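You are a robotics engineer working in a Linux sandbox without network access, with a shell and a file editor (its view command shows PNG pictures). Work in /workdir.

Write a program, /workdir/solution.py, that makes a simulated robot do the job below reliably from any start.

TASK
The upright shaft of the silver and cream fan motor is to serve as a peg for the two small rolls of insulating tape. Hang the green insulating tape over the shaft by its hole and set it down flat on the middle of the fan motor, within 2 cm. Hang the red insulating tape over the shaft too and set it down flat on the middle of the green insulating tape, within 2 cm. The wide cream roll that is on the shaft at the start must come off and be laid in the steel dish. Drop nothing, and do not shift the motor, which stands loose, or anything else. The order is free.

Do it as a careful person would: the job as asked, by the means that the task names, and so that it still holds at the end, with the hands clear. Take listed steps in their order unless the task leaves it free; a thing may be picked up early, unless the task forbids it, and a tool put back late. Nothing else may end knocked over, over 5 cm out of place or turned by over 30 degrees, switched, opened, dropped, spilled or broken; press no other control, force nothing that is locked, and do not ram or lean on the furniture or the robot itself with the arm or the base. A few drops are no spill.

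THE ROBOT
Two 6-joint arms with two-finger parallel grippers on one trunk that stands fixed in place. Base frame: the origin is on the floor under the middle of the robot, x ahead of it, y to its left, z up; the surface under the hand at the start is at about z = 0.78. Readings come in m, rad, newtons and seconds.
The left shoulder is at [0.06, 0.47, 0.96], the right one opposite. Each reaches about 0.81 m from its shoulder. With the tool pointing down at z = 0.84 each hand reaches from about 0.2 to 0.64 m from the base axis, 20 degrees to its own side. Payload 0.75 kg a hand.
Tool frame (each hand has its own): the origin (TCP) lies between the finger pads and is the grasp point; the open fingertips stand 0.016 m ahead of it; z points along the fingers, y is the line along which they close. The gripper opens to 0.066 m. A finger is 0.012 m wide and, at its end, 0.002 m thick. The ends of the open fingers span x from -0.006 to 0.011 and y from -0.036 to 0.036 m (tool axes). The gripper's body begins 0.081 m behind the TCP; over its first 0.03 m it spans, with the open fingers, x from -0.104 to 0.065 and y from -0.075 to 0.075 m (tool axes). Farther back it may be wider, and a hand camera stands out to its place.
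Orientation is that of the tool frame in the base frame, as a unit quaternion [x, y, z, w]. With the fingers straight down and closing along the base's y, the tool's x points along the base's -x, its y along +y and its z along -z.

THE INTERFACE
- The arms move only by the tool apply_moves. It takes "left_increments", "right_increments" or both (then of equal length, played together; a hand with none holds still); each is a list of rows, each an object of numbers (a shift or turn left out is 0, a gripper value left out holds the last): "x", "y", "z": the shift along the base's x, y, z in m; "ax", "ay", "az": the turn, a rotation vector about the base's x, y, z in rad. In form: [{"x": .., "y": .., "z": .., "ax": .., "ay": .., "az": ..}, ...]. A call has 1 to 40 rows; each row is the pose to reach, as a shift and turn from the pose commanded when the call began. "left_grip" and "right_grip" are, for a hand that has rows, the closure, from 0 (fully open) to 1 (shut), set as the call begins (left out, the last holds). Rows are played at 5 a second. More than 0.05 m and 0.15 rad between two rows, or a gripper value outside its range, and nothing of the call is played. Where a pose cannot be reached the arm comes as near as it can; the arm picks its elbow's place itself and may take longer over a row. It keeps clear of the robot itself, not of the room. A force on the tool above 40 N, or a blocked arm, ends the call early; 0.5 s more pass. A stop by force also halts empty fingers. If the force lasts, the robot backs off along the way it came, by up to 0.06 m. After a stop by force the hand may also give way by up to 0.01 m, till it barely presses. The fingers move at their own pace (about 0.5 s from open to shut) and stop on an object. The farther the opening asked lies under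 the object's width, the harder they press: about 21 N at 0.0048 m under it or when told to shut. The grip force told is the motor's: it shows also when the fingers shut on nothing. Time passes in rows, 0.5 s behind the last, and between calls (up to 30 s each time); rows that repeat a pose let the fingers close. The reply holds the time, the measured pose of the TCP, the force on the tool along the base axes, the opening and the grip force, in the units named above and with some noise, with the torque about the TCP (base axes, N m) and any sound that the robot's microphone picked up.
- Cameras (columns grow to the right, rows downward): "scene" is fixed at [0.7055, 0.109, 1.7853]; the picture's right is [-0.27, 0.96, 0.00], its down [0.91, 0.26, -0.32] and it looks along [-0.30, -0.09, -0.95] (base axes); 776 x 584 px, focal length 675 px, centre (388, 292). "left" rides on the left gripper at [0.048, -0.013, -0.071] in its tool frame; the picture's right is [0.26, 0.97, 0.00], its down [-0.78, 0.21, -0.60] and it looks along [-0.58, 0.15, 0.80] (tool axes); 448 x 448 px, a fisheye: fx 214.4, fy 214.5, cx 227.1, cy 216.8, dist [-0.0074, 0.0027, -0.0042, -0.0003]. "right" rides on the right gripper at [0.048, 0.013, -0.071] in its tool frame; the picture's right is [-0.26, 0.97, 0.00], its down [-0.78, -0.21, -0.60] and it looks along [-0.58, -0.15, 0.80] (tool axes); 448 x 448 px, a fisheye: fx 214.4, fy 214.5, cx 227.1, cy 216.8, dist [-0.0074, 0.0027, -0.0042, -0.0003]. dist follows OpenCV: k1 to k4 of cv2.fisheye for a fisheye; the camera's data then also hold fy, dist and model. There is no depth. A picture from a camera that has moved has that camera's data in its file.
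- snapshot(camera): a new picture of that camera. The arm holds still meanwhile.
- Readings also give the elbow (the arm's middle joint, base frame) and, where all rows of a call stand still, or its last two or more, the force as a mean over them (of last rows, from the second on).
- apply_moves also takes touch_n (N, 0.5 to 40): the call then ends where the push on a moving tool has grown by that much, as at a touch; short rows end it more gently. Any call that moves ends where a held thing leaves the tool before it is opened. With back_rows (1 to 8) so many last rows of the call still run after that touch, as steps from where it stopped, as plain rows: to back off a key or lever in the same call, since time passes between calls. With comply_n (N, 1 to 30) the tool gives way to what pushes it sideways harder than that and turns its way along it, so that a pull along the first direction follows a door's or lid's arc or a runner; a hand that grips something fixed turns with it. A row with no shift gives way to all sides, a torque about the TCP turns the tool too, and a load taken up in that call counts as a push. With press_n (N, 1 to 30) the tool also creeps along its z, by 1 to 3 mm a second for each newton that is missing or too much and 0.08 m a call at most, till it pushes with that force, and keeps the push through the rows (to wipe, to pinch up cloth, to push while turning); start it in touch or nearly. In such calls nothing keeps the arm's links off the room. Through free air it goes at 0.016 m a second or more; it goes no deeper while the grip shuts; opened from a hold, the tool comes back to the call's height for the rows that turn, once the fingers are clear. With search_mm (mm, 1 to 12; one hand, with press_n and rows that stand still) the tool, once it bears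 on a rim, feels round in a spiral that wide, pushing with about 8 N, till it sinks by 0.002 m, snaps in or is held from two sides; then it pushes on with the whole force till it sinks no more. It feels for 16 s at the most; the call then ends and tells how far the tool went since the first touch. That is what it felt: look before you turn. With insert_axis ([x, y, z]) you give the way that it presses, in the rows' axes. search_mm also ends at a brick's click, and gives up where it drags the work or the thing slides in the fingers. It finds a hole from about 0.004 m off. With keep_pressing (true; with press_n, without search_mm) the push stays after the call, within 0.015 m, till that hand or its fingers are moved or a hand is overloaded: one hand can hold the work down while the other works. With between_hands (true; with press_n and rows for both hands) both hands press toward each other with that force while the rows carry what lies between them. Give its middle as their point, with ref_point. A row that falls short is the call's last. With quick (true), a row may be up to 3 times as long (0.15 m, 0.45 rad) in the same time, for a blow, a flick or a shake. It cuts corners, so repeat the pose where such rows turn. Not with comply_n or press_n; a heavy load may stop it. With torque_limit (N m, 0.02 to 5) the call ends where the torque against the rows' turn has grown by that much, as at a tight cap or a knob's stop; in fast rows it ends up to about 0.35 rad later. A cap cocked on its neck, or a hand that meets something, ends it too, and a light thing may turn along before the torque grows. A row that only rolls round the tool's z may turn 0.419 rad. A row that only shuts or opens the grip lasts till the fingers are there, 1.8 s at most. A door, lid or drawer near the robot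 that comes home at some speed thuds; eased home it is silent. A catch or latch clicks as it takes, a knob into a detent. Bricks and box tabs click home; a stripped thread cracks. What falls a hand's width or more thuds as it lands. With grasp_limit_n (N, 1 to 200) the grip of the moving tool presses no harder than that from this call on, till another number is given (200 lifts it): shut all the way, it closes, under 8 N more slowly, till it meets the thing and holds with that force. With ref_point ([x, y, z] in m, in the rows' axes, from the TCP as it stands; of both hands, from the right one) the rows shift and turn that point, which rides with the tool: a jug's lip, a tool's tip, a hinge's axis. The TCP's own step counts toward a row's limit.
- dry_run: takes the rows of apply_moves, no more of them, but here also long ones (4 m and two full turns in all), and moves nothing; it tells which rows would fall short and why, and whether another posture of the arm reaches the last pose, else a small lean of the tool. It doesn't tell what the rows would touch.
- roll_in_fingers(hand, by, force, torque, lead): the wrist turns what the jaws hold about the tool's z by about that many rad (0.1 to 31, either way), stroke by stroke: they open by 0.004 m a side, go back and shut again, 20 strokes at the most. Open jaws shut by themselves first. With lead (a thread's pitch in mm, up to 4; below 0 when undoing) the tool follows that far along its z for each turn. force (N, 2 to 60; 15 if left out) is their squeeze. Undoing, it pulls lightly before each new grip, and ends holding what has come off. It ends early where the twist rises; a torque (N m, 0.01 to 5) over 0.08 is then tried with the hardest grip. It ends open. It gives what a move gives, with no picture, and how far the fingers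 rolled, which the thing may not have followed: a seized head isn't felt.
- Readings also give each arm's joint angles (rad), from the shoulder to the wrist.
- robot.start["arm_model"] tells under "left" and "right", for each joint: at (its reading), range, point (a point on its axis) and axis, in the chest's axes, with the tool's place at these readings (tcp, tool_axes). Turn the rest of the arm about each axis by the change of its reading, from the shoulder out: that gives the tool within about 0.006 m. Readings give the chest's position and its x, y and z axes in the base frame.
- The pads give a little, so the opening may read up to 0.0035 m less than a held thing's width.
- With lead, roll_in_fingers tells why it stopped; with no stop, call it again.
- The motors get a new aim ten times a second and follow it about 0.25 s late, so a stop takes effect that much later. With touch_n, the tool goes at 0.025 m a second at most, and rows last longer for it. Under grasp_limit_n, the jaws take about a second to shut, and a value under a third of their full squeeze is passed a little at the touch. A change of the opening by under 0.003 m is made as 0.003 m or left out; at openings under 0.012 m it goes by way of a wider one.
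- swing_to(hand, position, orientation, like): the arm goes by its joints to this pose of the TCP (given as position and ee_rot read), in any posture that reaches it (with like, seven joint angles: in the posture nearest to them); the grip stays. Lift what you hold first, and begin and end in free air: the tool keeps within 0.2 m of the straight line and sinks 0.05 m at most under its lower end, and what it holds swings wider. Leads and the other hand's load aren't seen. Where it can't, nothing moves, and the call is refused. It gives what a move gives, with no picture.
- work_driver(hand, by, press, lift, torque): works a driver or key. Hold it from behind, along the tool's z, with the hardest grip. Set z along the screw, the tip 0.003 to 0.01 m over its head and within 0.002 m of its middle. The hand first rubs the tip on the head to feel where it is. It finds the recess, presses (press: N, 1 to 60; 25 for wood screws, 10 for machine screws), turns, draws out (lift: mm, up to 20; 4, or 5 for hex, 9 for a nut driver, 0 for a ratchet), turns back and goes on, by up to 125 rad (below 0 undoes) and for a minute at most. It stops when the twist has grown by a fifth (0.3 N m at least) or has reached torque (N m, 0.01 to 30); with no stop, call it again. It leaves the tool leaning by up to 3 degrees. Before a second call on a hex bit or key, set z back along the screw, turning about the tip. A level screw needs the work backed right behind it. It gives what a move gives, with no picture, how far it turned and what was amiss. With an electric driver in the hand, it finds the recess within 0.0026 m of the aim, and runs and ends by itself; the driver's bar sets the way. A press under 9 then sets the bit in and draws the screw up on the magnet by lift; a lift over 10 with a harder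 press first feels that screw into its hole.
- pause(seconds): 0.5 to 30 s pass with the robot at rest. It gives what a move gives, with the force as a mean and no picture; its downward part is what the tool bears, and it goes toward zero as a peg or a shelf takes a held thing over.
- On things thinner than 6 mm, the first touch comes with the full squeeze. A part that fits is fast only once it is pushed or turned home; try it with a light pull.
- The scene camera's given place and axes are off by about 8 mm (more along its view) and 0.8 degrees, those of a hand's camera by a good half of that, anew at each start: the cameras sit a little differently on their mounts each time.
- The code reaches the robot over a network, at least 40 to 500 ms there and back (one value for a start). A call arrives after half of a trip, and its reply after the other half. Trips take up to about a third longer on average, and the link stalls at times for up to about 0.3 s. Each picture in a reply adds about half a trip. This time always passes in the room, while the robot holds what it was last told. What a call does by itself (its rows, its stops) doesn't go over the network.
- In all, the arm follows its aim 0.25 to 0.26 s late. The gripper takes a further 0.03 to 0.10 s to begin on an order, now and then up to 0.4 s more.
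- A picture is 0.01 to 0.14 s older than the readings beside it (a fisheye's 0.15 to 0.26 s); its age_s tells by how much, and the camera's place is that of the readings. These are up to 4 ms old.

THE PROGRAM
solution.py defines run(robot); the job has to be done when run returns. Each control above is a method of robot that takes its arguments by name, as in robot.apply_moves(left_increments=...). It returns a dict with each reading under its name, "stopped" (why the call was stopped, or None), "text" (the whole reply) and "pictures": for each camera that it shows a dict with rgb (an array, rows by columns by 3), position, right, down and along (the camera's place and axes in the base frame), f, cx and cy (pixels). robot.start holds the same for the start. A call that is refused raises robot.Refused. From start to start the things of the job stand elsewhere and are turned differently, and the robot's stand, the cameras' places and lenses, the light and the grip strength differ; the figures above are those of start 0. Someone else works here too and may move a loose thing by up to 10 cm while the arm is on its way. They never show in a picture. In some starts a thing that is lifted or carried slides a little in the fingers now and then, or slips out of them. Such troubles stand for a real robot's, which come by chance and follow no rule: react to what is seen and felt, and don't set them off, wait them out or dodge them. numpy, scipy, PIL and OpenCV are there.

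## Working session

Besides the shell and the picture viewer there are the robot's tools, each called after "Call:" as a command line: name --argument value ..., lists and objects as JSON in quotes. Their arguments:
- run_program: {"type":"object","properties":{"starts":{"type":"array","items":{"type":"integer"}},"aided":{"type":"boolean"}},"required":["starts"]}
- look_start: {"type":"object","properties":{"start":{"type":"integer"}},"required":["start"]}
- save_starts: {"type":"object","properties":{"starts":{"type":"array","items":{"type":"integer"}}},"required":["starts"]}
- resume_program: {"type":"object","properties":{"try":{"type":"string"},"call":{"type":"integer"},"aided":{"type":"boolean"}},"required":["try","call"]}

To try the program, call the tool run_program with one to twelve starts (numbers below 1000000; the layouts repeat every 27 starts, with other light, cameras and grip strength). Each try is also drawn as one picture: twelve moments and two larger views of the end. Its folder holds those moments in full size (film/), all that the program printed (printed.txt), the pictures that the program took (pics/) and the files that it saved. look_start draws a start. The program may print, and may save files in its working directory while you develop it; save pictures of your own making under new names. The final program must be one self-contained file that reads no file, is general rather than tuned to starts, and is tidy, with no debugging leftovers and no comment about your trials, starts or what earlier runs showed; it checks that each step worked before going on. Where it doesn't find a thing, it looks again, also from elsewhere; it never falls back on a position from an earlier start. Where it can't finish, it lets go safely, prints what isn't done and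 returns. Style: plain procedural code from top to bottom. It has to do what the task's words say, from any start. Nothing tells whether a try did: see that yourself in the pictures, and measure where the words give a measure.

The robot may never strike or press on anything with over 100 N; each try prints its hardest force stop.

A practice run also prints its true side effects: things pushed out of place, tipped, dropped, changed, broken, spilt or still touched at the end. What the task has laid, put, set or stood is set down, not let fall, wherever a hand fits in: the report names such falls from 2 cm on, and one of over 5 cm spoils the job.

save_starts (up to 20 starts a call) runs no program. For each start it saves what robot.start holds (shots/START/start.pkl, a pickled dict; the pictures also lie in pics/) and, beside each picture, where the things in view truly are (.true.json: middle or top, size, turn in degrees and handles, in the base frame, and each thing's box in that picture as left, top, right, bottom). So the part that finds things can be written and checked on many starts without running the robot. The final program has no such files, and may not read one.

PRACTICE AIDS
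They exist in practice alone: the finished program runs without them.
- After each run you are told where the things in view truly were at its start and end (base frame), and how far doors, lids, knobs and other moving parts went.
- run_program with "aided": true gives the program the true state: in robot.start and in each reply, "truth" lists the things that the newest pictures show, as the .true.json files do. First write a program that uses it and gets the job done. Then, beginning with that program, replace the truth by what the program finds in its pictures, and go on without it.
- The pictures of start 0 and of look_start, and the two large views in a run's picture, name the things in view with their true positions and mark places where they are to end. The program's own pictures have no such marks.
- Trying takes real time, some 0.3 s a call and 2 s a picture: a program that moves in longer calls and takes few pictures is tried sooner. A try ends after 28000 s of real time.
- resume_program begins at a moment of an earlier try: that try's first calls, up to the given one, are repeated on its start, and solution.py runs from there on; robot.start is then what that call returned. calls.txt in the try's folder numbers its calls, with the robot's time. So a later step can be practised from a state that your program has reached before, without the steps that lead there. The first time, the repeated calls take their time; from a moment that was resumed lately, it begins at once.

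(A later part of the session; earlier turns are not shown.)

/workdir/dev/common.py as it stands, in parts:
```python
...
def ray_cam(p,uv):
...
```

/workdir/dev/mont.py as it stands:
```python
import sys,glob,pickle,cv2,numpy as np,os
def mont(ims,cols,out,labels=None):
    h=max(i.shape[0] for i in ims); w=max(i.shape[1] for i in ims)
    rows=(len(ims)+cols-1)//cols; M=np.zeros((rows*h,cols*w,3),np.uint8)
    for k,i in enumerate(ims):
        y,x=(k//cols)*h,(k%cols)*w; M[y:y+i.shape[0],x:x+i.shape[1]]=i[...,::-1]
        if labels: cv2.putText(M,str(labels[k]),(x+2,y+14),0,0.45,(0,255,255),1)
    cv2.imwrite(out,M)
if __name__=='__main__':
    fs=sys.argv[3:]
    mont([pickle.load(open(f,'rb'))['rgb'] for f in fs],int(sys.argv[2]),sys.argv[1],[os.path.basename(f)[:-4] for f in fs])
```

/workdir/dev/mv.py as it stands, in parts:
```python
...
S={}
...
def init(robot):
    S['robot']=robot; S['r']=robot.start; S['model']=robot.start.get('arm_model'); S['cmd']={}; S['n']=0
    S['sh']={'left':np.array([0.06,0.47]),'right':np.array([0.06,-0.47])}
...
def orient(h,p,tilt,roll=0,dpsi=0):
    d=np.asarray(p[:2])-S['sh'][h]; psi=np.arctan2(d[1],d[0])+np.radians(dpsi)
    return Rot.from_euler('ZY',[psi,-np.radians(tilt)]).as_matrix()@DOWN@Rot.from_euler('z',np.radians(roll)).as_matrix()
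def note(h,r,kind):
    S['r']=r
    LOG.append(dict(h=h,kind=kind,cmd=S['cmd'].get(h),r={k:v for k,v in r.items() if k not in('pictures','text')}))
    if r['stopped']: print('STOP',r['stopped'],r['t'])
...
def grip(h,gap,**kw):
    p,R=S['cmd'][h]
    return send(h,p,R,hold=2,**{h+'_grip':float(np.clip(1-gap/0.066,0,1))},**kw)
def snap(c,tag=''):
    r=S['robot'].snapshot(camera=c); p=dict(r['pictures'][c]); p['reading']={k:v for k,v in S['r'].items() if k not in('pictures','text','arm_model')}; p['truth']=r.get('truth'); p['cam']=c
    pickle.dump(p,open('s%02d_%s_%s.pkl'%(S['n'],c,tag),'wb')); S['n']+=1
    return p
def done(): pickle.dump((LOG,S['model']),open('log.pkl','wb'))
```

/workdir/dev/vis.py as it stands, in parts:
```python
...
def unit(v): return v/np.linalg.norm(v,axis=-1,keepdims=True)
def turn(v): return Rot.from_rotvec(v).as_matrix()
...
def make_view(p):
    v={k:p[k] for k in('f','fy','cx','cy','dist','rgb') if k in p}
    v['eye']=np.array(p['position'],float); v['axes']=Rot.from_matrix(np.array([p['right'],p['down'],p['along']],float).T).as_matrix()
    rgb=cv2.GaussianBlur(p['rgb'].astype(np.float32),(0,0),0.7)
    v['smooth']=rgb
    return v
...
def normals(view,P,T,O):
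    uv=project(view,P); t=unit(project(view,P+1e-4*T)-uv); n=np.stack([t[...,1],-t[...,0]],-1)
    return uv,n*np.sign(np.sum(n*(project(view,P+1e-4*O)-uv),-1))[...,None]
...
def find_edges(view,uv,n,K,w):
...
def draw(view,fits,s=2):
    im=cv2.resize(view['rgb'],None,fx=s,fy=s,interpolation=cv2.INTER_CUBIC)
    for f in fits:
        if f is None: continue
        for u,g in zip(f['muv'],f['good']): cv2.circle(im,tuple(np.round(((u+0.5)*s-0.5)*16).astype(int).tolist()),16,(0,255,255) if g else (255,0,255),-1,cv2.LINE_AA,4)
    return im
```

View /tmp/a.png

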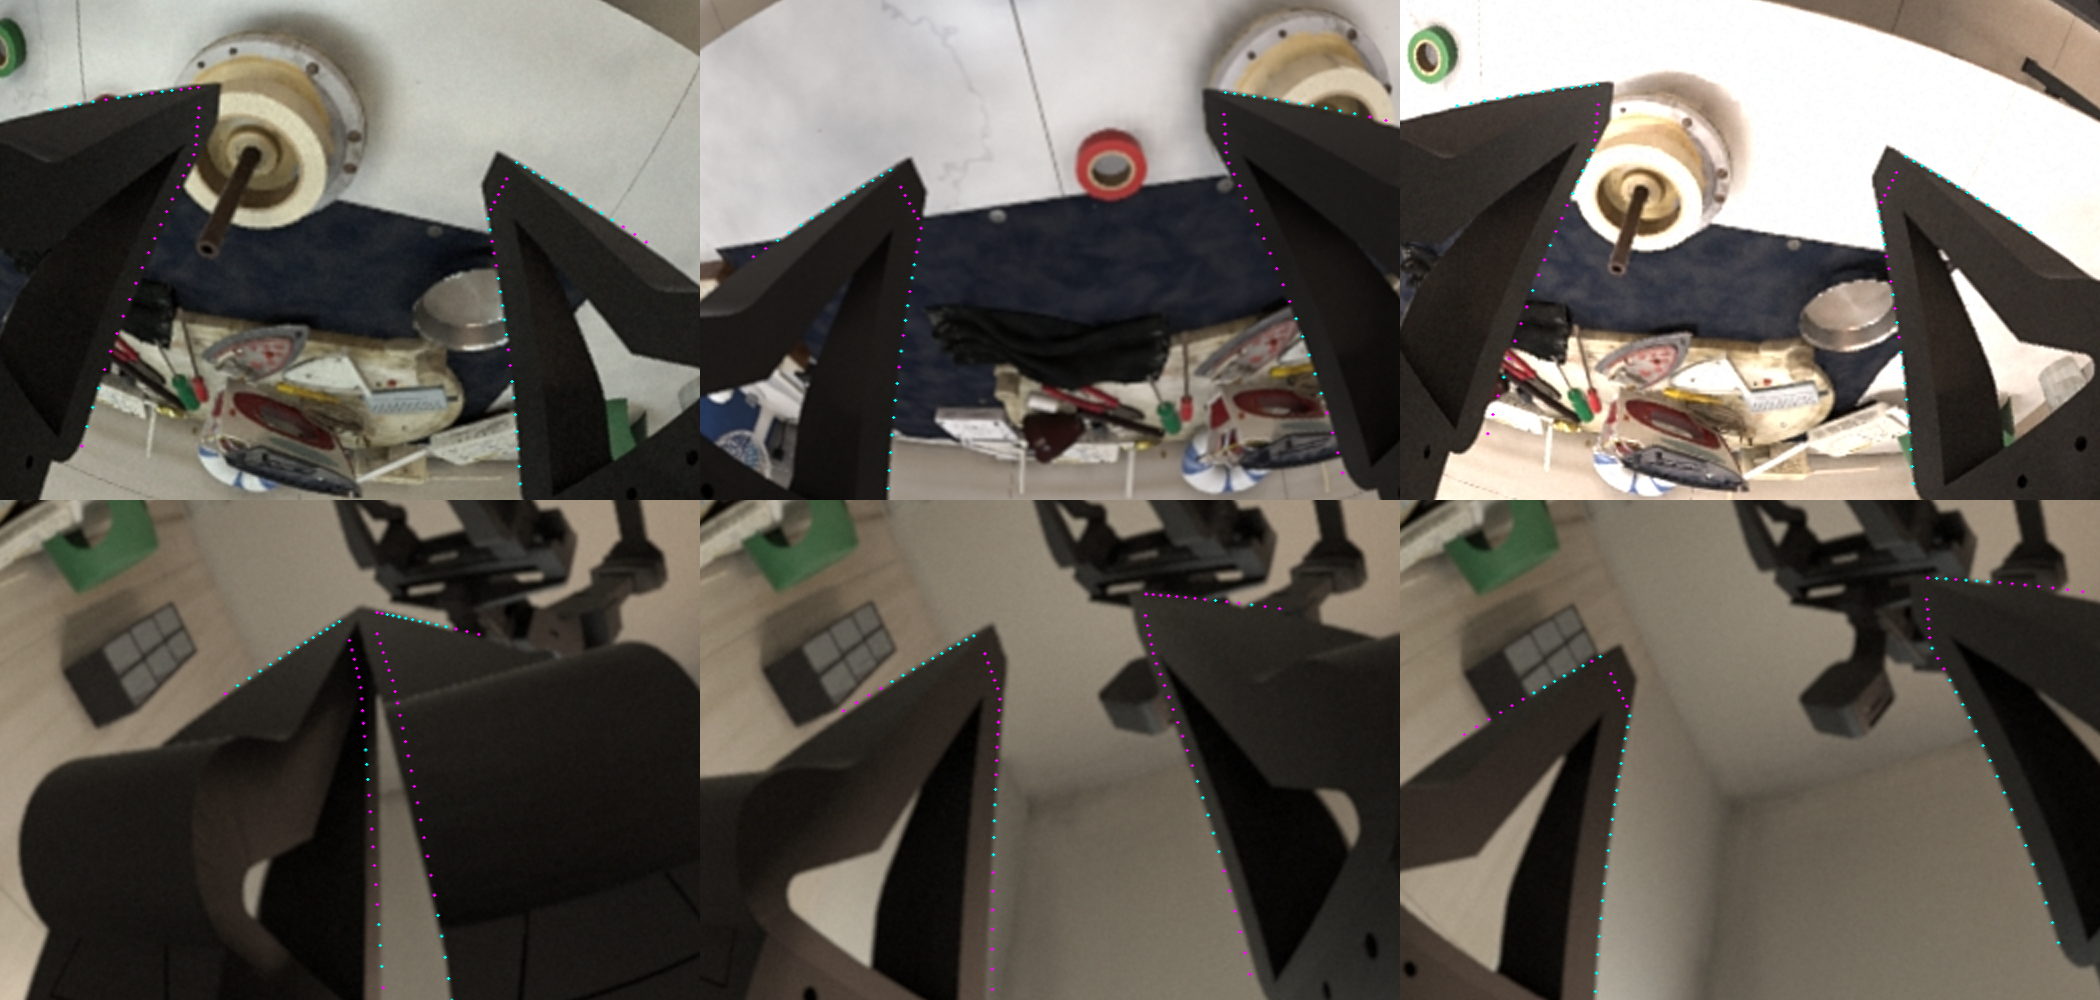

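```bash
cd /workdir; cat > solution.py <<'EOF'
import sys; sys.path.insert(0,'/workdir/dev')
from mv import *
def run(robot):
    init(robot)
    for h,s in (('left',1),('right',-1)):
        p=np.array([0.42,s*0.50,1.12]); R=orient(h,p,75)
        r=robot.swing_to(hand=h,position=p.tolist(),orientation=Rot.from_matrix(R).as_quat().tolist(),like=[0,0,0,2,0,0,0])
        S['cmd'][h]=(p,R); note(h,r,'swing'); print(r['t'],r[h+'_position'],r[h+'_joint angles'])
    snap('scene','park')
    for h in('left','right'):
        snap(h,'fing')
        for g in(0.04,0.018):
            grip(h,g); snap(h,'fing')
    done()
EOF
```

```text
(no output)
```

Call:
run_program --starts '[0,1,2,3,4,5,6,7,8,9,10,11]' --aided true

```text
start 0: the program ran to its end; ended at 15 s after 13 calls; force stops 0; side effects: none; picture: runs/005_start0/film.png
truly, at the start (base frame, m): masking tape middle [0.45, 0.05, 0.864], turned -90.0 degrees; screw dish top [0.621, 0.303, 0.796], turned 114.0 degrees; insulating tape middle [0.425, -0.264, 0.789], turned -132.0 degrees; ceiling fan motor middle [0.45, 0.05, 0.821], turned -90.0 degrees; insulating tape middle [0.5, -0.122, 0.789], turned -178.0 degrees; fan motor shaft middle [0.45, 0.05, 0.911], turned to -0.0 degrees (shut 0.0, open 360.0); steel parts dish middle [0.621, 0.303, 0.803], turned 114.0 degrees
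truly, at the end (base frame, m): masking tape middle [0.45, 0.05, 0.864], turned -90.0 degrees; screw dish top [0.621, 0.303, 0.796], turned 114.0 degrees; insulating tape middle [0.425, -0.264, 0.789], turned -132.0 degrees; ceiling fan motor middle [0.45, 0.05, 0.821], turned -90.0 degrees; insulating tape middle [0.5, -0.122, 0.789], turned -178.0 degrees; test socket switch middle [0.623, -0.723, 0.834], turned to -9.0 degrees (shut -9.0, open 9.0); router supply switch middle [0.623, -0.785, 0.834], turned to -9.0 degrees (shut -9.0, open 9.0); steel parts dish middle [0.621, 0.303, 0.803], turned 114.0 degrees
truly, parts that move: fan motor shaft turns from 0 (shut) to 360 (open) degrees: -0 at the start, -0 to -0 on the way, -0 at the end; test socket switch turns from -9 (shut) to 9 (open) degrees: -9 at the start, -9 to -9 on the way, -9 at the end; router supply switch turns from -9 (shut) to 9 (open) degrees: -9 at the start, -9 to -9 on the way, -9 at the end
2.7 [0.423, 0.4992, 1.1115] [-0.079, -0.593, 0.0, 2.412, -0.065, 0.042, 0.066]
5.5 [0.4227, -0.4982, 1.1117] [-0.077, -0.593, 0.0, 2.41, -0.017, 0.047, 0.023]

start 1: the program ran to its end; ended at 12 s after 13 calls; force stops 0; side effects: none; picture: runs/005_start1/film.png
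truly, at the start (base frame, m): masking tape middle [0.45, 0.05, 0.864], turned -90.0 degrees; screw dish top [0.594, 0.331, 0.796], turned -174.0 degrees; insulating tape middle [0.309, -0.15, 0.789], turned 72.0 degrees; ceiling fan motor middle [0.45, 0.05, 0.821], turned -90.0 degrees; insulating tape middle [0.504, -0.106, 0.789], turned -89.0 degrees; fan motor shaft middle [0.45, 0.05, 0.911], turned to -0.0 degrees (shut 0.0, open 360.0)
truly, at the end (base frame, m): masking tape middle [0.45, 0.05, 0.864], turned -90.0 degrees; screw dish top [0.594, 0.331, 0.796], turned -174.0 degrees; insulating tape middle [0.309, -0.15, 0.789], turned 72.0 degrees; ceiling fan motor middle [0.45, 0.05, 0.821], turned -90.0 degrees; insulating tape middle [0.504, -0.106, 0.789], turned -89.0 degrees; steel parts dish middle [0.594, 0.331, 0.803], turned -174.0 degrees; test socket switch middle [0.623, -0.723, 0.834], turned to -9.0 degrees (shut -9.0, open 9.0)
truly, parts that move: fan motor shaft turns from 0 (shut) to 360 (open) degrees: -0 at the start, -0 to -0 on the way, -0 at the end; test socket switch turns from -9 (shut) to 9 (open) degrees: -9 at the start, -9 to -9 on the way, -9 at the end
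2.8 [0.4235, 0.4991, 1.1121] [-0.079, -0.592, 0.0, 2.409, -0.065, 0.045, 0.07]
5.3 [0.423, -0.4988, 1.1117] [-0.079, -0.592, 0.0, 2.409, -0.019, 0.047, 0.023]

start 2: the program ran to its end; ended at 15 s after 13 calls; force stops 0; side effects: none; picture: runs/005_start2/film.png
truly, at the start (base frame, m): masking tape middle [0.45, 0.05, 0.864], turned -90.0 degrees; screw dish top [0.595, 0.276, 0.796], turned 79.0 degrees; insulating tape middle [0.312, -0.182, 0.789], turned -92.0 degrees; ceiling fan motor middle [0.45, 0.05, 0.821], turned -90.0 degrees; insulating tape middle [0.498, -0.158, 0.789], turned -103.0 degrees; fan motor shaft middle [0.45, 0.05, 0.911], turned to -0.0 degrees (shut 0.0, open 360.0); steel parts dish middle [0.595, 0.276, 0.803], turned 79.0 degrees
truly, at the end (base frame, m): masking tape middle [0.45, 0.05, 0.864], turned -90.0 degrees; screw dish top [0.595, 0.276, 0.796], turned 79.0 degrees; insulating tape middle [0.312, -0.182, 0.789], turned -92.0 degrees; ceiling fan motor middle [0.45, 0.05, 0.821], turned -90.0 degrees; insulating tape middle [0.498, -0.158, 0.789], turned -103.0 degrees; test socket switch middle [0.623, -0.723, 0.834], turned to -9.0 degrees (shut -9.0, open 9.0); steel parts dish middle [0.595, 0.276, 0.803], turned 79.0 degrees; router supply switch middle [0.623, -0.785, 0.834], turned to -9.0 degrees (shut -9.0, open 9.0)
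truly, parts that move: fan motor shaft turns from 0 (shut) to 360 (open) degrees: -0 at the start, -0 to -0 on the way, -0 at the end; test socket switch turns from -9 (shut) to 9 (open) degrees: -9 at the start, -9 to -9 on the way, -9 at the end; router supply switch turns from -9 (shut) to 9 (open) degrees: -9 at the start, -9 to -9 on the way, -9 at the end
2.7 [0.4229, 0.4992, 1.112] [-0.08, -0.593, 0.0, 2.409, 0.016, 0.045, -0.017]
5.5 [0.4235, -0.499, 1.1104] [-0.08, -0.59, 0.0, 2.409, -0.002, 0.047, 0.002]

start 3: the program ran to its end; ended at 13 s after 13 calls; force stops 0; side effects: none; picture: runs/005_start3/film.png
truly, at the start (base frame, m): masking tape middle [0.45, 0.05, 0.864], turned -90.0 degrees; screw dish top [0.628, 0.331, 0.796], turned 112.0 degrees; insulating tape middle [0.368, -0.218, 0.789], turned 92.0 degrees; ceiling fan motor middle [0.45, 0.05, 0.821], turned -90.0 degrees; insulating tape middle [0.471, -0.124, 0.789], turned -46.0 degrees; fan motor shaft middle [0.45, 0.05, 0.911], turned to -0.0 degrees (shut 0.0, open 360.0)
truly, at the end (base frame, m): masking tape middle [0.45, 0.05, 0.864], turned -90.0 degrees; screw dish top [0.628, 0.331, 0.796], turned 112.0 degrees; insulating tape middle [0.368, -0.218, 0.789], turned 92.0 degrees; ceiling fan motor middle [0.45, 0.05, 0.821], turned -90.0 degrees; insulating tape middle [0.471, -0.124, 0.789], turned -46.0 degrees; test socket switch middle [0.623, -0.723, 0.834], turned to -9.0 degrees (shut -9.0, open 9.0); steel parts dish middle [0.628, 0.331, 0.803], turned 112.0 degrees; router supply switch middle [0.623, -0.785, 0.834], turned to -9.0 degrees (shut -9.0, open 9.0)
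truly, parts that move: fan motor shaft turns from 0 (shut) to 360 (open) degrees: -0 at the start, -0 to -0 on the way, -0 at the end; test socket switch turns from -9 (shut) to 9 (open) degrees: -9 at the start, -9 to -9 on the way, -9 at the end; router supply switch turns from -9 (shut) to 9 (open) degrees: -9 at the start, -9 to -9 on the way, -9 at the end
2.8 [0.4231, 0.4991, 1.1117] [-0.08, -0.592, 0.0, 2.41, 0.003, 0.042, -0.003]
5.4 [0.4233, -0.4991, 1.1121] [-0.077, -0.592, 0.0, 2.407, -0.096, 0.047, 0.101]

start 4: the program ran to its end; ended at 14 s after 13 calls; force stops 0; side effects: none; picture: runs/005_start4/film.png
truly, at the start (base frame, m): masking tape middle [0.4, 0.05, 0.864], turned -90.0 degrees; screw dish top [0.554, 0.325, 0.796], turned -140.0 degrees; insulating tape middle [0.365, -0.246, 0.789], turned 31.0 degrees; ceiling fan motor middle [0.4, 0.05, 0.821], turned -90.0 degrees; insulating tape middle [0.453, -0.088, 0.789], turned -163.0 degrees; fan motor shaft middle [0.4, 0.05, 0.911], turned to -0.0 degrees (shut 0.0, open 360.0)
truly, at the end (base frame, m): masking tape middle [0.4, 0.05, 0.864], turned -90.0 degrees; screw dish top [0.554, 0.325, 0.796], turned -140.0 degrees; insulating tape middle [0.365, -0.246, 0.789], turned 31.0 degrees; ceiling fan motor middle [0.4, 0.05, 0.821], turned -90.0 degrees; insulating tape middle [0.453, -0.088, 0.789], turned -163.0 degrees; test socket switch middle [0.573, -0.723, 0.834], turned to -9.0 degrees (shut -9.0, open 9.0); steel parts dish middle [0.554, 0.325, 0.803], turned -140.0 degrees; router supply switch middle [0.573, -0.785, 0.834], turned to -9.0 degrees (shut -9.0, open 9.0)
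truly, parts that move: fan motor shaft turns from 0 (shut) to 360 (open) degrees: -0 at the start, -0 to -0 on the way, -0 at the end; test socket switch turns from -9 (shut) to 9 (open) degrees: -9 at the start, -9 to -9 on the way, -9 at the end; router supply switch turns from -9 (shut) to 9 (open) degrees: -9 at the start, -9 to -9 on the way, -9 at the end
2.8 [0.4225, 0.4987, 1.1113] [-0.08, -0.593, 0.0, 2.412, 0.012, 0.042, -0.012]
5.4 [0.4232, -0.4987, 1.1122] [-0.077, -0.592, 0.0, 2.407, -0.065, 0.049, 0.066]

start 5: the program ran to its end; ended at 12 s after 13 calls; force stops 0; side effects: none; picture: runs/005_start5/film.png
truly, at the start (base frame, m): masking tape middle [0.5, 0.05, 0.864], turned -90.0 degrees; screw dish top [0.639, 0.34, 0.796], turned -88.0 degrees; insulating tape middle [0.426, -0.237, 0.789], turned -163.0 degrees; ceiling fan motor middle [0.5, 0.05, 0.821], turned -90.0 degrees; insulating tape middle [0.543, -0.088, 0.789], turned -118.0 degrees; fan motor shaft middle [0.5, 0.05, 0.911], turned to -0.0 degrees (shut 0.0, open 360.0)
truly, at the end (base frame, m): masking tape middle [0.5, 0.05, 0.864], turned -90.0 degrees; screw dish top [0.639, 0.34, 0.796], turned -88.0 degrees; insulating tape middle [0.426, -0.237, 0.789], turned -163.0 degrees; ceiling fan motor middle [0.5, 0.05, 0.821], turned -90.0 degrees; insulating tape middle [0.543, -0.088, 0.789], turned -118.0 degrees; steel parts dish middle [0.639, 0.34, 0.803], turned -88.0 degrees; test socket switch middle [0.673, -0.723, 0.834], turned to -9.0 degrees (shut -9.0, open 9.0)
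truly, parts that move: fan motor shaft turns from 0 (shut) to 360 (open) degrees: -0 at the start, -0 to -0 on the way, -0 at the end; test socket switch turns from -9 (shut) to 9 (open) degrees: -9 at the start, -9 to -9 on the way, -9 at the end
2.8 [0.4237, 0.499, 1.1114] [-0.079, -0.59, 0.0, 2.407, -0.058, 0.047, 0.061]
5.4 [0.4231, -0.4988, 1.1115] [-0.079, -0.593, 0.0, 2.409, -0.051, 0.047, 0.052]

start 6: the program ran to its end; ended at 13 s after 13 calls; force stops 0; side effects: none; picture: runs/005_start6/film.png
truly, at the start (base frame, m): masking tape middle [0.45, 0.1, 0.864], turned -90.0 degrees; screw dish top [0.602, 0.376, 0.796], turned 39.0 degrees; insulating tape middle [0.328, -0.064, 0.789], turned -95.0 degrees; ceiling fan motor middle [0.45, 0.1, 0.821], turned -90.0 degrees; insulating tape middle [0.495, -0.043, 0.789], turned 71.0 degrees; fan motor shaft middle [0.45, 0.1, 0.911], turned to -0.0 degrees (shut 0.0, open 360.0); steel parts dish middle [0.602, 0.376, 0.803], turned 39.0 degrees
truly, at the end (base frame, m): masking tape middle [0.45, 0.1, 0.864], turned -90.0 degrees; screw dish top [0.602, 0.376, 0.796], turned 39.0 degrees; insulating tape middle [0.328, -0.064, 0.789], turned -95.0 degrees; ceiling fan motor middle [0.45, 0.1, 0.821], turned -90.0 degrees; insulating tape middle [0.495, -0.043, 0.789], turned 71.0 degrees; steel parts dish middle [0.602, 0.376, 0.803], turned 39.0 degrees; test socket switch middle [0.623, -0.673, 0.834], turned to -9.0 degrees (shut -9.0, open 9.0); router supply switch middle [0.623, -0.735, 0.834], turned to -9.0 degrees (shut -9.0, open 9.0)
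truly, parts that move: fan motor shaft turns from 0 (shut) to 360 (open) degrees: -0 at the start, -0 to -0 on the way, -0 at the end; test socket switch turns from -9 (shut) to 9 (open) degrees: -9 at the start, -9 to -9 on the way, -9 at the end; router supply switch turns from -9 (shut) to 9 (open) degrees: -9 at the start, -9 to -9 on the way, -9 at the end
2.6 [0.4235, 0.4989, 1.1107] [-0.082, -0.59, 0.0, 2.41, 0.07, 0.04, -0.072]
5.3 [0.4229, -0.4991, 1.1125] [-0.079, -0.593, 0.0, 2.407, -0.051, 0.051, 0.052]

start 7: the program ran to its end; ended at 15 s after 13 calls; force stops 0; side effects: none; picture: runs/005_start7/film.png
truly, at the start (base frame, m): masking tape middle [0.45, 0.1, 0.864], turned -90.0 degrees; screw dish top [0.632, 0.413, 0.796], turned -27.0 degrees; insulating tape middle [0.347, -0.116, 0.789], turned -131.0 degrees; ceiling fan motor middle [0.45, 0.1, 0.821], turned -90.0 degrees; insulating tape middle [0.497, -0.082, 0.789], turned 52.0 degrees; fan motor shaft middle [0.45, 0.1, 0.911], turned to -0.0 degrees (shut 0.0, open 360.0); steel parts dish middle [0.632, 0.413, 0.803], turned -27.0 degrees
truly, at the end (base frame, m): masking tape middle [0.45, 0.1, 0.864], turned -90.0 degrees; screw dish top [0.632, 0.413, 0.796], turned -27.0 degrees; insulating tape middle [0.347, -0.116, 0.789], turned -131.0 degrees; ceiling fan motor middle [0.45, 0.1, 0.821], turned -90.0 degrees; insulating tape middle [0.497, -0.082, 0.789], turned 52.0 degrees; test socket switch middle [0.623, -0.673, 0.834], turned to -9.0 degrees (shut -9.0, open 9.0); steel parts dish middle [0.632, 0.413, 0.803], turned -27.0 degrees; router supply switch middle [0.623, -0.735, 0.834], turned to -9.0 degrees (shut -9.0, open 9.0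)
truly, parts that move: fan motor shaft turns from 0 (shut) to 360 (open) degrees: -0 at the start, -0 to -0 on the way, -0 at the end; test socket switch turns from -9 (shut) to 9 (open) degrees: -9 at the start, -9 to -9 on the way, -9 at the end; router supply switch turns from -9 (shut) to 9 (open) degrees: -9 at the start, -9 to -9 on the way, -9 at the end
2.8 [0.423, 0.4986, 1.1116] [-0.079, -0.593, 0.0, 2.412, -0.028, 0.038, 0.024]
5.5 [0.4231, -0.4991, 1.1119] [-0.077, -0.592, 0.0, 2.407, -0.087, 0.049, 0.089]

start 8: the program ran to its end; ended at 12 s after 13 calls; force stops 0; side effects: none; picture: runs/005_start8/film.png
truly, at the start (base frame, m): masking tape middle [0.45, 0.05, 0.864], turned -90.0 degrees; screw dish top [0.593, 0.239, 0.796], turned -76.0 degrees; insulating tape middle [0.375, -0.136, 0.789], turned -57.0 degrees; ceiling fan motor middle [0.45, 0.05, 0.821], turned -90.0 degrees; insulating tape middle [0.485, -0.079, 0.789], turned 86.0 degrees; fan motor shaft middle [0.45, 0.05, 0.911], turned to -0.0 degrees (shut 0.0, open 360.0); steel parts dish middle [0.593, 0.239, 0.803], turned -76.0 degrees
truly, at the end (base frame, m): masking tape middle [0.45, 0.05, 0.864], turned -90.0 degrees; screw dish top [0.593, 0.239, 0.796], turned -76.0 degrees; insulating tape middle [0.375, -0.136, 0.789], turned -57.0 degrees; ceiling fan motor middle [0.45, 0.05, 0.821], turned -90.0 degrees; insulating tape middle [0.485, -0.079, 0.789], turned 86.0 degrees; test socket switch middle [0.623, -0.723, 0.834], turned to -9.0 degrees (shut -9.0, open 9.0); steel parts dish middle [0.593, 0.239, 0.803], turned -76.0 degrees; router supply switch middle [0.623, -0.785, 0.834], turned to -9.0 degrees (shut -9.0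, open 9.0)
truly, parts that move: fan motor shaft turns from 0 (shut) to 360 (open) degrees: -0 at the start, -0 to -0 on the way, -0 at the end; test socket switch turns from -9 (shut) to 9 (open) degrees: -9 at the start, -9 to -9 on the way, -9 at the end; router supply switch turns from -9 (shut) to 9 (open) degrees: -9 at the start, -9 to -9 on the way, -9 at the end
2.7 [0.4237, 0.4985, 1.1105] [-0.077, -0.588, 0.0, 2.412, -0.037, 0.038, 0.042]
5.3 [0.423, -0.4996, 1.112] [-0.08, -0.593, 0.0, 2.41, -0.035, 0.042, 0.035]

start 9: the program ran to its end; ended at 17 s after 13 calls; force stops 0; side effects: none; picture: runs/005_start9/film.png
truly, at the start (base frame, m): masking tape middle [0.45, 0.05, 0.864], turned -90.0 degrees; screw dish top [0.628, 0.303, 0.796], turned -62.0 degrees; insulating tape middle [0.341, -0.175, 0.789], turned -83.0 degrees; ceiling fan motor middle [0.45, 0.05, 0.821], turned -90.0 degrees; insulating tape middle [0.505, -0.095, 0.789], turned -14.0 degrees; fan motor shaft middle [0.45, 0.05, 0.911], turned to -0.0 degrees (shut 0.0, open 360.0); steel parts dish middle [0.628, 0.303, 0.803], turned -62.0 degrees
truly, at the end (base frame, m): masking tape middle [0.45, 0.05, 0.864], turned -90.0 degrees; screw dish top [0.628, 0.303, 0.796], turned -62.0 degrees; insulating tape middle [0.341, -0.175, 0.789], turned -83.0 degrees; ceiling fan motor middle [0.45, 0.05, 0.821], turned -90.0 degrees; insulating tape middle [0.505, -0.095, 0.789], turned -14.0 degrees; test socket switch middle [0.623, -0.723, 0.834], turned to -9.0 degrees (shut -9.0, open 9.0); steel parts dish middle [0.628, 0.303, 0.803], turned -62.0 degrees; router supply switch middle [0.623, -0.785, 0.834], turned to -9.0 degrees (shut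 -9.0, open 9.0)
truly, parts that move: fan motor shaft turns from 0 (shut) to 360 (open) degrees: -0 at the start, -0 to -0 on the way, -0 at the end; test socket switch turns from -9 (shut) to 9 (open) degrees: -9 at the start, -9 to -9 on the way, -9 at the end; router supply switch turns from -9 (shut) to 9 (open) degrees: -9 at the start, -9 to -9 on the way, -9 at the end
2.7 [0.4227, 0.4988, 1.1123] [-0.08, -0.595, 0.0, 2.407, 0.01, 0.051, -0.007]
5.7 [0.4234, -0.4986, 1.1125] [-0.077, -0.592, 0.0, 2.409, -0.056, 0.04, 0.059]

start 10: the program ran to its end; ended at 15 s after 13 calls; force stops 0; side effects: none; picture: runs/005_start10/film.png
truly, at the start (base frame, m): masking tape middle [0.45, 0.0, 0.864], turned -90.0 degrees; screw dish top [0.605, 0.223, 0.796], turned 50.0 degrees; insulating tape middle [0.384, -0.31, 0.789], turned 87.0 degrees; ceiling fan motor middle [0.45, 0.0, 0.821], turned -90.0 degrees; insulating tape middle [0.486, -0.134, 0.789], turned -7.0 degrees; fan motor shaft middle [0.45, 0.0, 0.911], turned to -0.0 degrees (shut 0.0, open 360.0); steel parts dish middle [0.605, 0.223, 0.803], turned 50.0 degrees
truly, at the end (base frame, m): masking tape middle [0.45, 0.0, 0.864], turned -90.0 degrees; screw dish top [0.605, 0.223, 0.796], turned 50.0 degrees; insulating tape middle [0.384, -0.31, 0.789], turned 87.0 degrees; ceiling fan motor middle [0.45, 0.0, 0.821], turned -90.0 degrees; insulating tape middle [0.486, -0.134, 0.789], turned -7.0 degrees; test socket switch middle [0.623, -0.773, 0.834], turned to -9.0 degrees (shut -9.0, open 9.0); steel parts dish middle [0.605, 0.223, 0.803], turned 50.0 degrees
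truly, parts that move: fan motor shaft turns from 0 (shut) to 360 (open) degrees: -0 at the start, -0 to -0 on the way, -0 at the end; test socket switch turns from -9 (shut) to 9 (open) degrees: -9 at the start, -9 to -9 on the way, -9 at the end
2.7 [0.4226, 0.4986, 1.1114] [-0.079, -0.593, 0.0, 2.41, 0.017, 0.044, -0.016]
5.5 [0.4232, -0.499, 1.1107] [-0.079, -0.59, 0.0, 2.412, -0.038, 0.04, 0.042]

start 11: the program ran to its end; ended at 12 s after 13 calls; force stops 0; side effects: none; picture: runs/005_start11/film.png
truly, at the start (base frame, m): masking tape middle [0.45, 0.05, 0.864], turned -90.0 degrees; screw dish top [0.618, 0.354, 0.796], turned 74.0 degrees; insulating tape middle [0.375, -0.148, 0.789], turned 170.0 degrees; ceiling fan motor middle [0.45, 0.05, 0.821], turned -90.0 degrees; insulating tape middle [0.489, -0.091, 0.789], turned -13.0 degrees; fan motor shaft middle [0.45, 0.05, 0.911], turned to -0.0 degrees (shut 0.0, open 360.0)
truly, at the end (base frame, m): masking tape middle [0.45, 0.05, 0.864], turned -90.0 degrees; screw dish top [0.618, 0.354, 0.796], turned 74.0 degrees; insulating tape middle [0.375, -0.148, 0.789], turned 170.0 degrees; ceiling fan motor middle [0.45, 0.05, 0.821], turned -90.0 degrees; insulating tape middle [0.489, -0.091, 0.789], turned -13.0 degrees; test socket switch middle [0.623, -0.723, 0.834], turned to -9.0 degrees (shut -9.0, open 9.0); steel parts dish middle [0.618, 0.354, 0.803], turned 74.0 degrees; router supply switch middle [0.623, -0.785, 0.834], turned to -9.0 degrees (shut -9.0, open 9.0)
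truly, parts that move: fan motor shaft turns from 0 (shut) to 360 (open) degrees: -0 at the start, -0 to -0 on the way, -0 at the end; test socket switch turns from -9 (shut) to 9 (open) degrees: -9 at the start, -9 to -9 on the way, -9 at the end; router supply switch turns from -9 (shut) to 9 (open) degrees: -9 at the start, -9 to -9 on the way, -9 at the end
2.6 [0.4232, 0.4989, 1.1113] [-0.08, -0.592, 0.0, 2.409, 0.014, 0.045, -0.009]
5.5 [0.4235, -0.499, 1.1117] [-0.08, -0.592, 0.0, 2.41, -0.007, 0.042, 0.009]
```

```bash
cd /workdir; cat > /tmp/t.py <<'EOF'
import sys; sys.path.insert(0,'/workdir/dev')
from common import *
from mont import mont
L=lambda i,f: pickle.load(open(f'/workdir/runs/005_start{i}/'+f+'.pkl','rb'))['rgb']
def crop(im,x,y,s,o=448): return cv2.resize((255*(im[y:y+s,x:x+s]/255.)**0.6).astype(np.uint8),(o,o),interpolation=cv2.INTER_CUBIC)
a=L(3,'s01_left_fing')
mont([a,L(3,'s03_left_fing'),L(3,'s04_right_fing'),crop(a,120,135,56),crop(a,270,170,56),cv2.resize(L(1,'s00_scene_park'),(448,337))],3,'/tmp/a.png')
EOF
python3 /tmp/t.py
```

```text
(no output)
```

View /tmp/a.png

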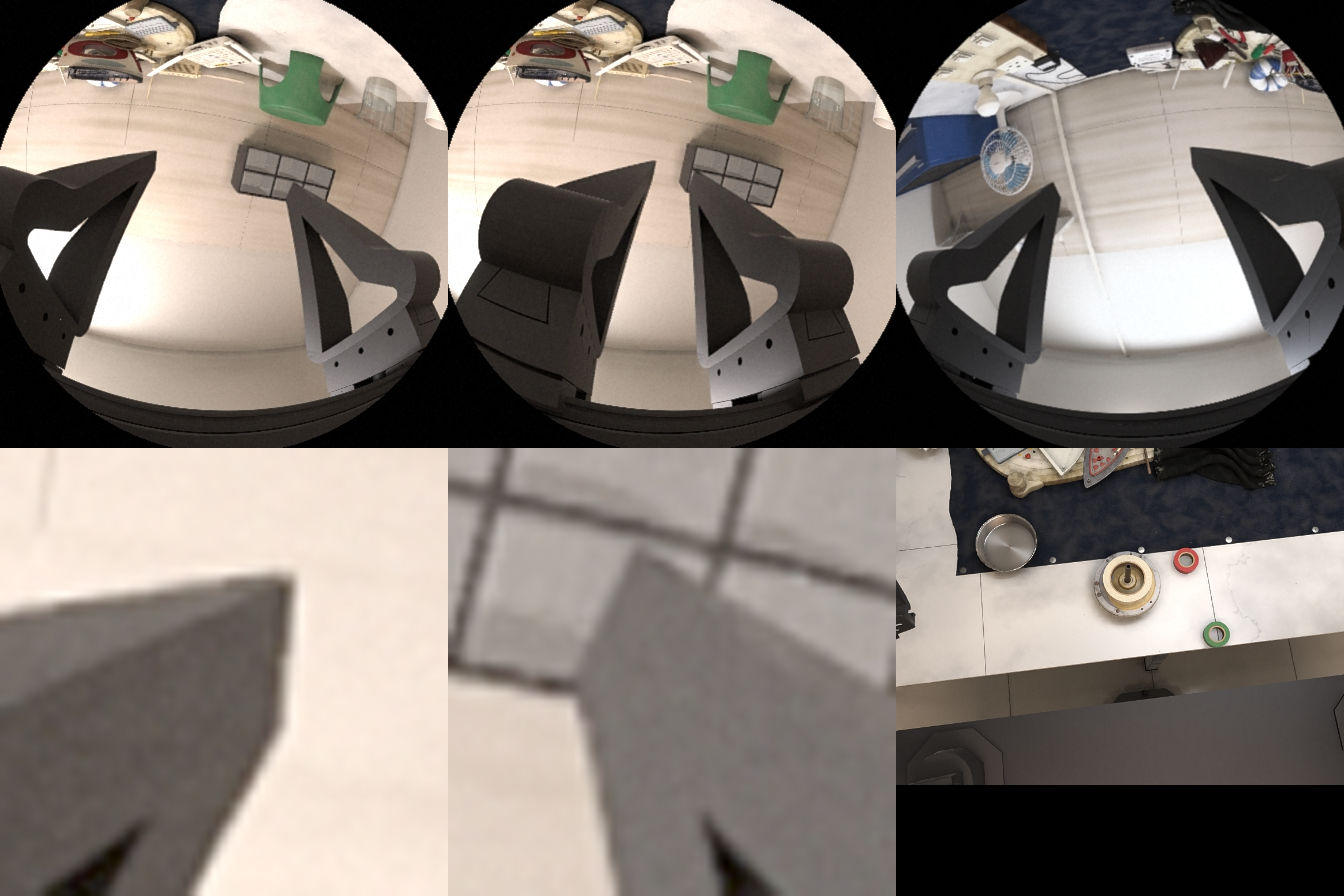

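```bash
cd /workdir; cat > /tmp/fing.py <<'EOF'
import sys,glob; sys.path.insert(0,'/workdir/dev')
import pickle
from vis import *
from mont import mont
from common import start, ray_cam
np.set_printoptions(precision=1,suppress=True,linewidth=200)
def toolview(p,r,h):
    v=make_view(p); t=np.array(r[h+'_position']); R=Rot.from_quat(r[h+'_ee_rot']).as_matrix()
    v['eye']=(v['eye']-t)@R; v['axes']=R.T@v['axes']; v['model']='fisheye'; return v
data=[]
for i in range(12):
  for f in sorted(glob.glob(f'/workdir/runs/005_start{i}/s*fing.pkl')):
    p=pickle.load(open(f,'rb')); data.append((toolview(p,p['reading'],p['cam']),p['reading'][p['cam']+'_finger_gap'],(i,p['cam'])))
V=np.array([[-6,0,14],[-26,3,-50],[-4,0,16],[4,0,16],[7,2,14],[15,14,-15]])/1000.
OUT=np.array([[0,-1,0],[0,0,1],[0,1,0.3]]); N=[20,5,14]
def model(V,gap):
    P,T,O,I=[],[],[],[]
    for s in(-1,1):
        for k in range(3):
            a,b=V[2*k]+[0,gap/2,0],V[2*k+1]+[0,gap/2,0]; m=np.array([1,s,1]); u=np.linspace(0,1,N[k])[:,None]
            P.append((a+(b-a)*u)*m);T.append(np.tile(unit(b-a)*m,(N[k],1)));O.append(np.tile([[0,-1,0],[0,-1,0.3],[0.5,1,0.3]][k]*m,(N[k],1)));I.append(np.full(N[k],k+3*(s>0)))
    P,T,O,I=map(np.concatenate,(P,T,O,I)); return P,T,O,np.full(len(P),-L),I
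keys=sorted(set(d[2] for d in data)); X={k:np.zeros(6) for k in keys}; V0=V.copy()
for it in range(7):
    obs=[];fits=[]
    for v,gap,k in data:
        P,T,O,K,I=model(V,gap); R=turn(X[k][3:]); uv,n=normals(v,P@R.T+X[k][:3],T@R.T,O@R.T)
        w=[22,14,9,5,3,2,2][it]; off,st=find_edges(v,uv,n,K,w); g=st>15
        if gap<0.05: g&=(I%3!=2)|(P[:,2]>0)
        fits.append(dict(muv=uv,good=g&(np.abs(off)<0.7)))
        obs.append((ray_cam(v,(uv+n*off[:,None])[g]+0.5)@v['axes'].T,I[g]))
    def res(W,C):
        out=[]
        for (v,gap,k),(ray,I) in zip(data,obs):
            c=C[keys.index(k)]; R=turn(c[3:]); m=np.stack([np.ones(len(I)),np.where(I>2,1,-1),np.ones(len(I))],-1)
            a=((W[2*(I%3)]+[0,gap/2,0])*m)@R.T+c[:3]-v['eye']; b=((W[2*(I%3)+1]+[0,gap/2,0])*m)@R.T+c[:3]-v['eye']
            out.append(np.sum(unit(np.cross(a,b))*ray,-1)*214/0.7)
        return np.concatenate(out)
    own=np.concatenate([np.full(len(o[1]),keys.index(d[2])) for d,o in zip(data,obs)])
    C=np.array([X[k] for k in keys])
    for q in range(5):
        r=res(V,C); J=np.zeros((len(r),18+C.size))
        for j in range(18): d=np.zeros(18); d[j]=1e-6; J[:,j]=(res(V+d.reshape(6,3),C)-r)/1e-6
        for j in range(6): d=np.zeros(6); d[j]=1e-6; J[np.arange(len(r)),18+6*own+j]=(res(V,C+d)-r)/1e-6
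        wt=1/(1+(r/max(1,w/3))**2); pr=1/np.r_[np.tile([.003,.003,.0005],6),np.tile([.004]*3+[.005]*3,len(keys))]**2
        dx=np.linalg.solve(J.T@(J*wt[:,None])+np.diag(pr),-J.T@(wt*r)-pr*np.r_[(V-V0).ravel(),C.ravel()])
        V=V+dx[:18].reshape(6,3); C=C+dx[18:].reshape(-1,6)
    X={k:C[j] for j,k in enumerate(keys)}
    print(it,np.median(np.abs(r))*0.7,(V*1000).round(1).tolist(),'mean',C.mean(0)*1000,'sd',C.std(0)*1000)
print(np.abs(C).max(0)*1000)
pickle.dump((V,X),open('/tmp/fing.pkl','wb'))
mont([draw(data[j][0],[fits[j]])[260:720,160:760] for j in (0,2,3,22,34,41)],3,'/tmp/a.png')
EOF
time python3 /tmp/fing.py
```

```text
0 0.25932464166855335 [[-1.5, 0.2, 14.0], [-24.7, 7.0, -50.0], [-1.3, 0.3, 15.1], [1.7, 0.1, 16.7], [10.1, 2.5, 14.0], [15.4, 17.0, -15.0]] mean [ 0.7 -0.1 -0.5  3.4 -0.  -1.3] sd [3.3 2.8 3.4 7.3 6.8 6. ]
1 0.2041227560613921 [[-1.2, 0.2, 14.0], [-25.0, 6.9, -50.0], [0.2, -0.0, 15.7], [1.2, -0.1, 16.2], [10.0, 2.5, 14.0], [15.4, 16.2, -15.0]] mean [ 0.8 -0.1 -0.3  2.8  0.  -1.8] sd [3.4 2.9 3.6 5.4 3.5 5.5]
2 0.1732520237150358 [[-1.2, 0.2, 14.0], [-24.7, 6.8, -50.0], [-3.9, -0.0, 15.9], [3.9, -0.0, 16.1], [9.9, 2.6, 14.0], [15.5, 15.9, -15.0]] mean [ 0.7 -0.1  0.   1.6 -0.  -1.8] sd [3.4 2.9 3.6 4.6 3.4 5.5]
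3 0.19192988185702822 [[-1.4, 0.2, 14.0], [-24.9, 6.8, -50.0], [0.9, 0.1, 15.7], [1.7, 0.0, 16.1], [9.8, 2.8, 14.0], [15.4, 16.1, -15.0]] mean [ 0.8 -0.1 -0.4  1.5  0.  -1.7] sd [3.4 2.8 3.6 4.7 3.2 5.5]
4 0.16451905338331152 [[-1.1, 0.2, 14.0], [-24.6, 6.7, -50.0], [-4.0, -0.1, 16.1], [4.0, 0.1, 16.0], [9.8, 2.7, 14.0], [15.5, 15.8, -15.0]] mean [ 0.7 -0.1  0.1  1.5  0.  -1.5] sd [3.4 2.8 3.6 4.5 2.9 5.3]
5 0.17422157153751355 [[-1.2, 0.2, 14.0], [-24.7, 6.8, -50.0], [-3.6, 0.3, 15.8], [3.6, -0.1, 16.2], [9.8, 2.8, 14.0], [15.5, 15.9, -15.0]] mean [ 0.7 -0.1 -0.1  1.4 -0.  -1.6] sd [3.4 2.8 3.6 4.7 3.  5.3]
6 0.18427142170055805 [[-1.3, 0.2, 14.0], [-24.8, 6.8, -50.0], [-0.7, 0.2, 15.6], [1.9, 0.0, 16.2], [9.8, 2.9, 14.0], [15.5, 16.0, -15.0]] mean [ 0.8 -0.1 -0.4  1.4 -0.  -1.5] sd [3.4 2.8 3.6 4.6 2.9 5.3]
[ 8.   5.5  6.7 10.   5.1 11.3]
real	0m14.427s
user	0m17.581s
sys	0m0.641s
```

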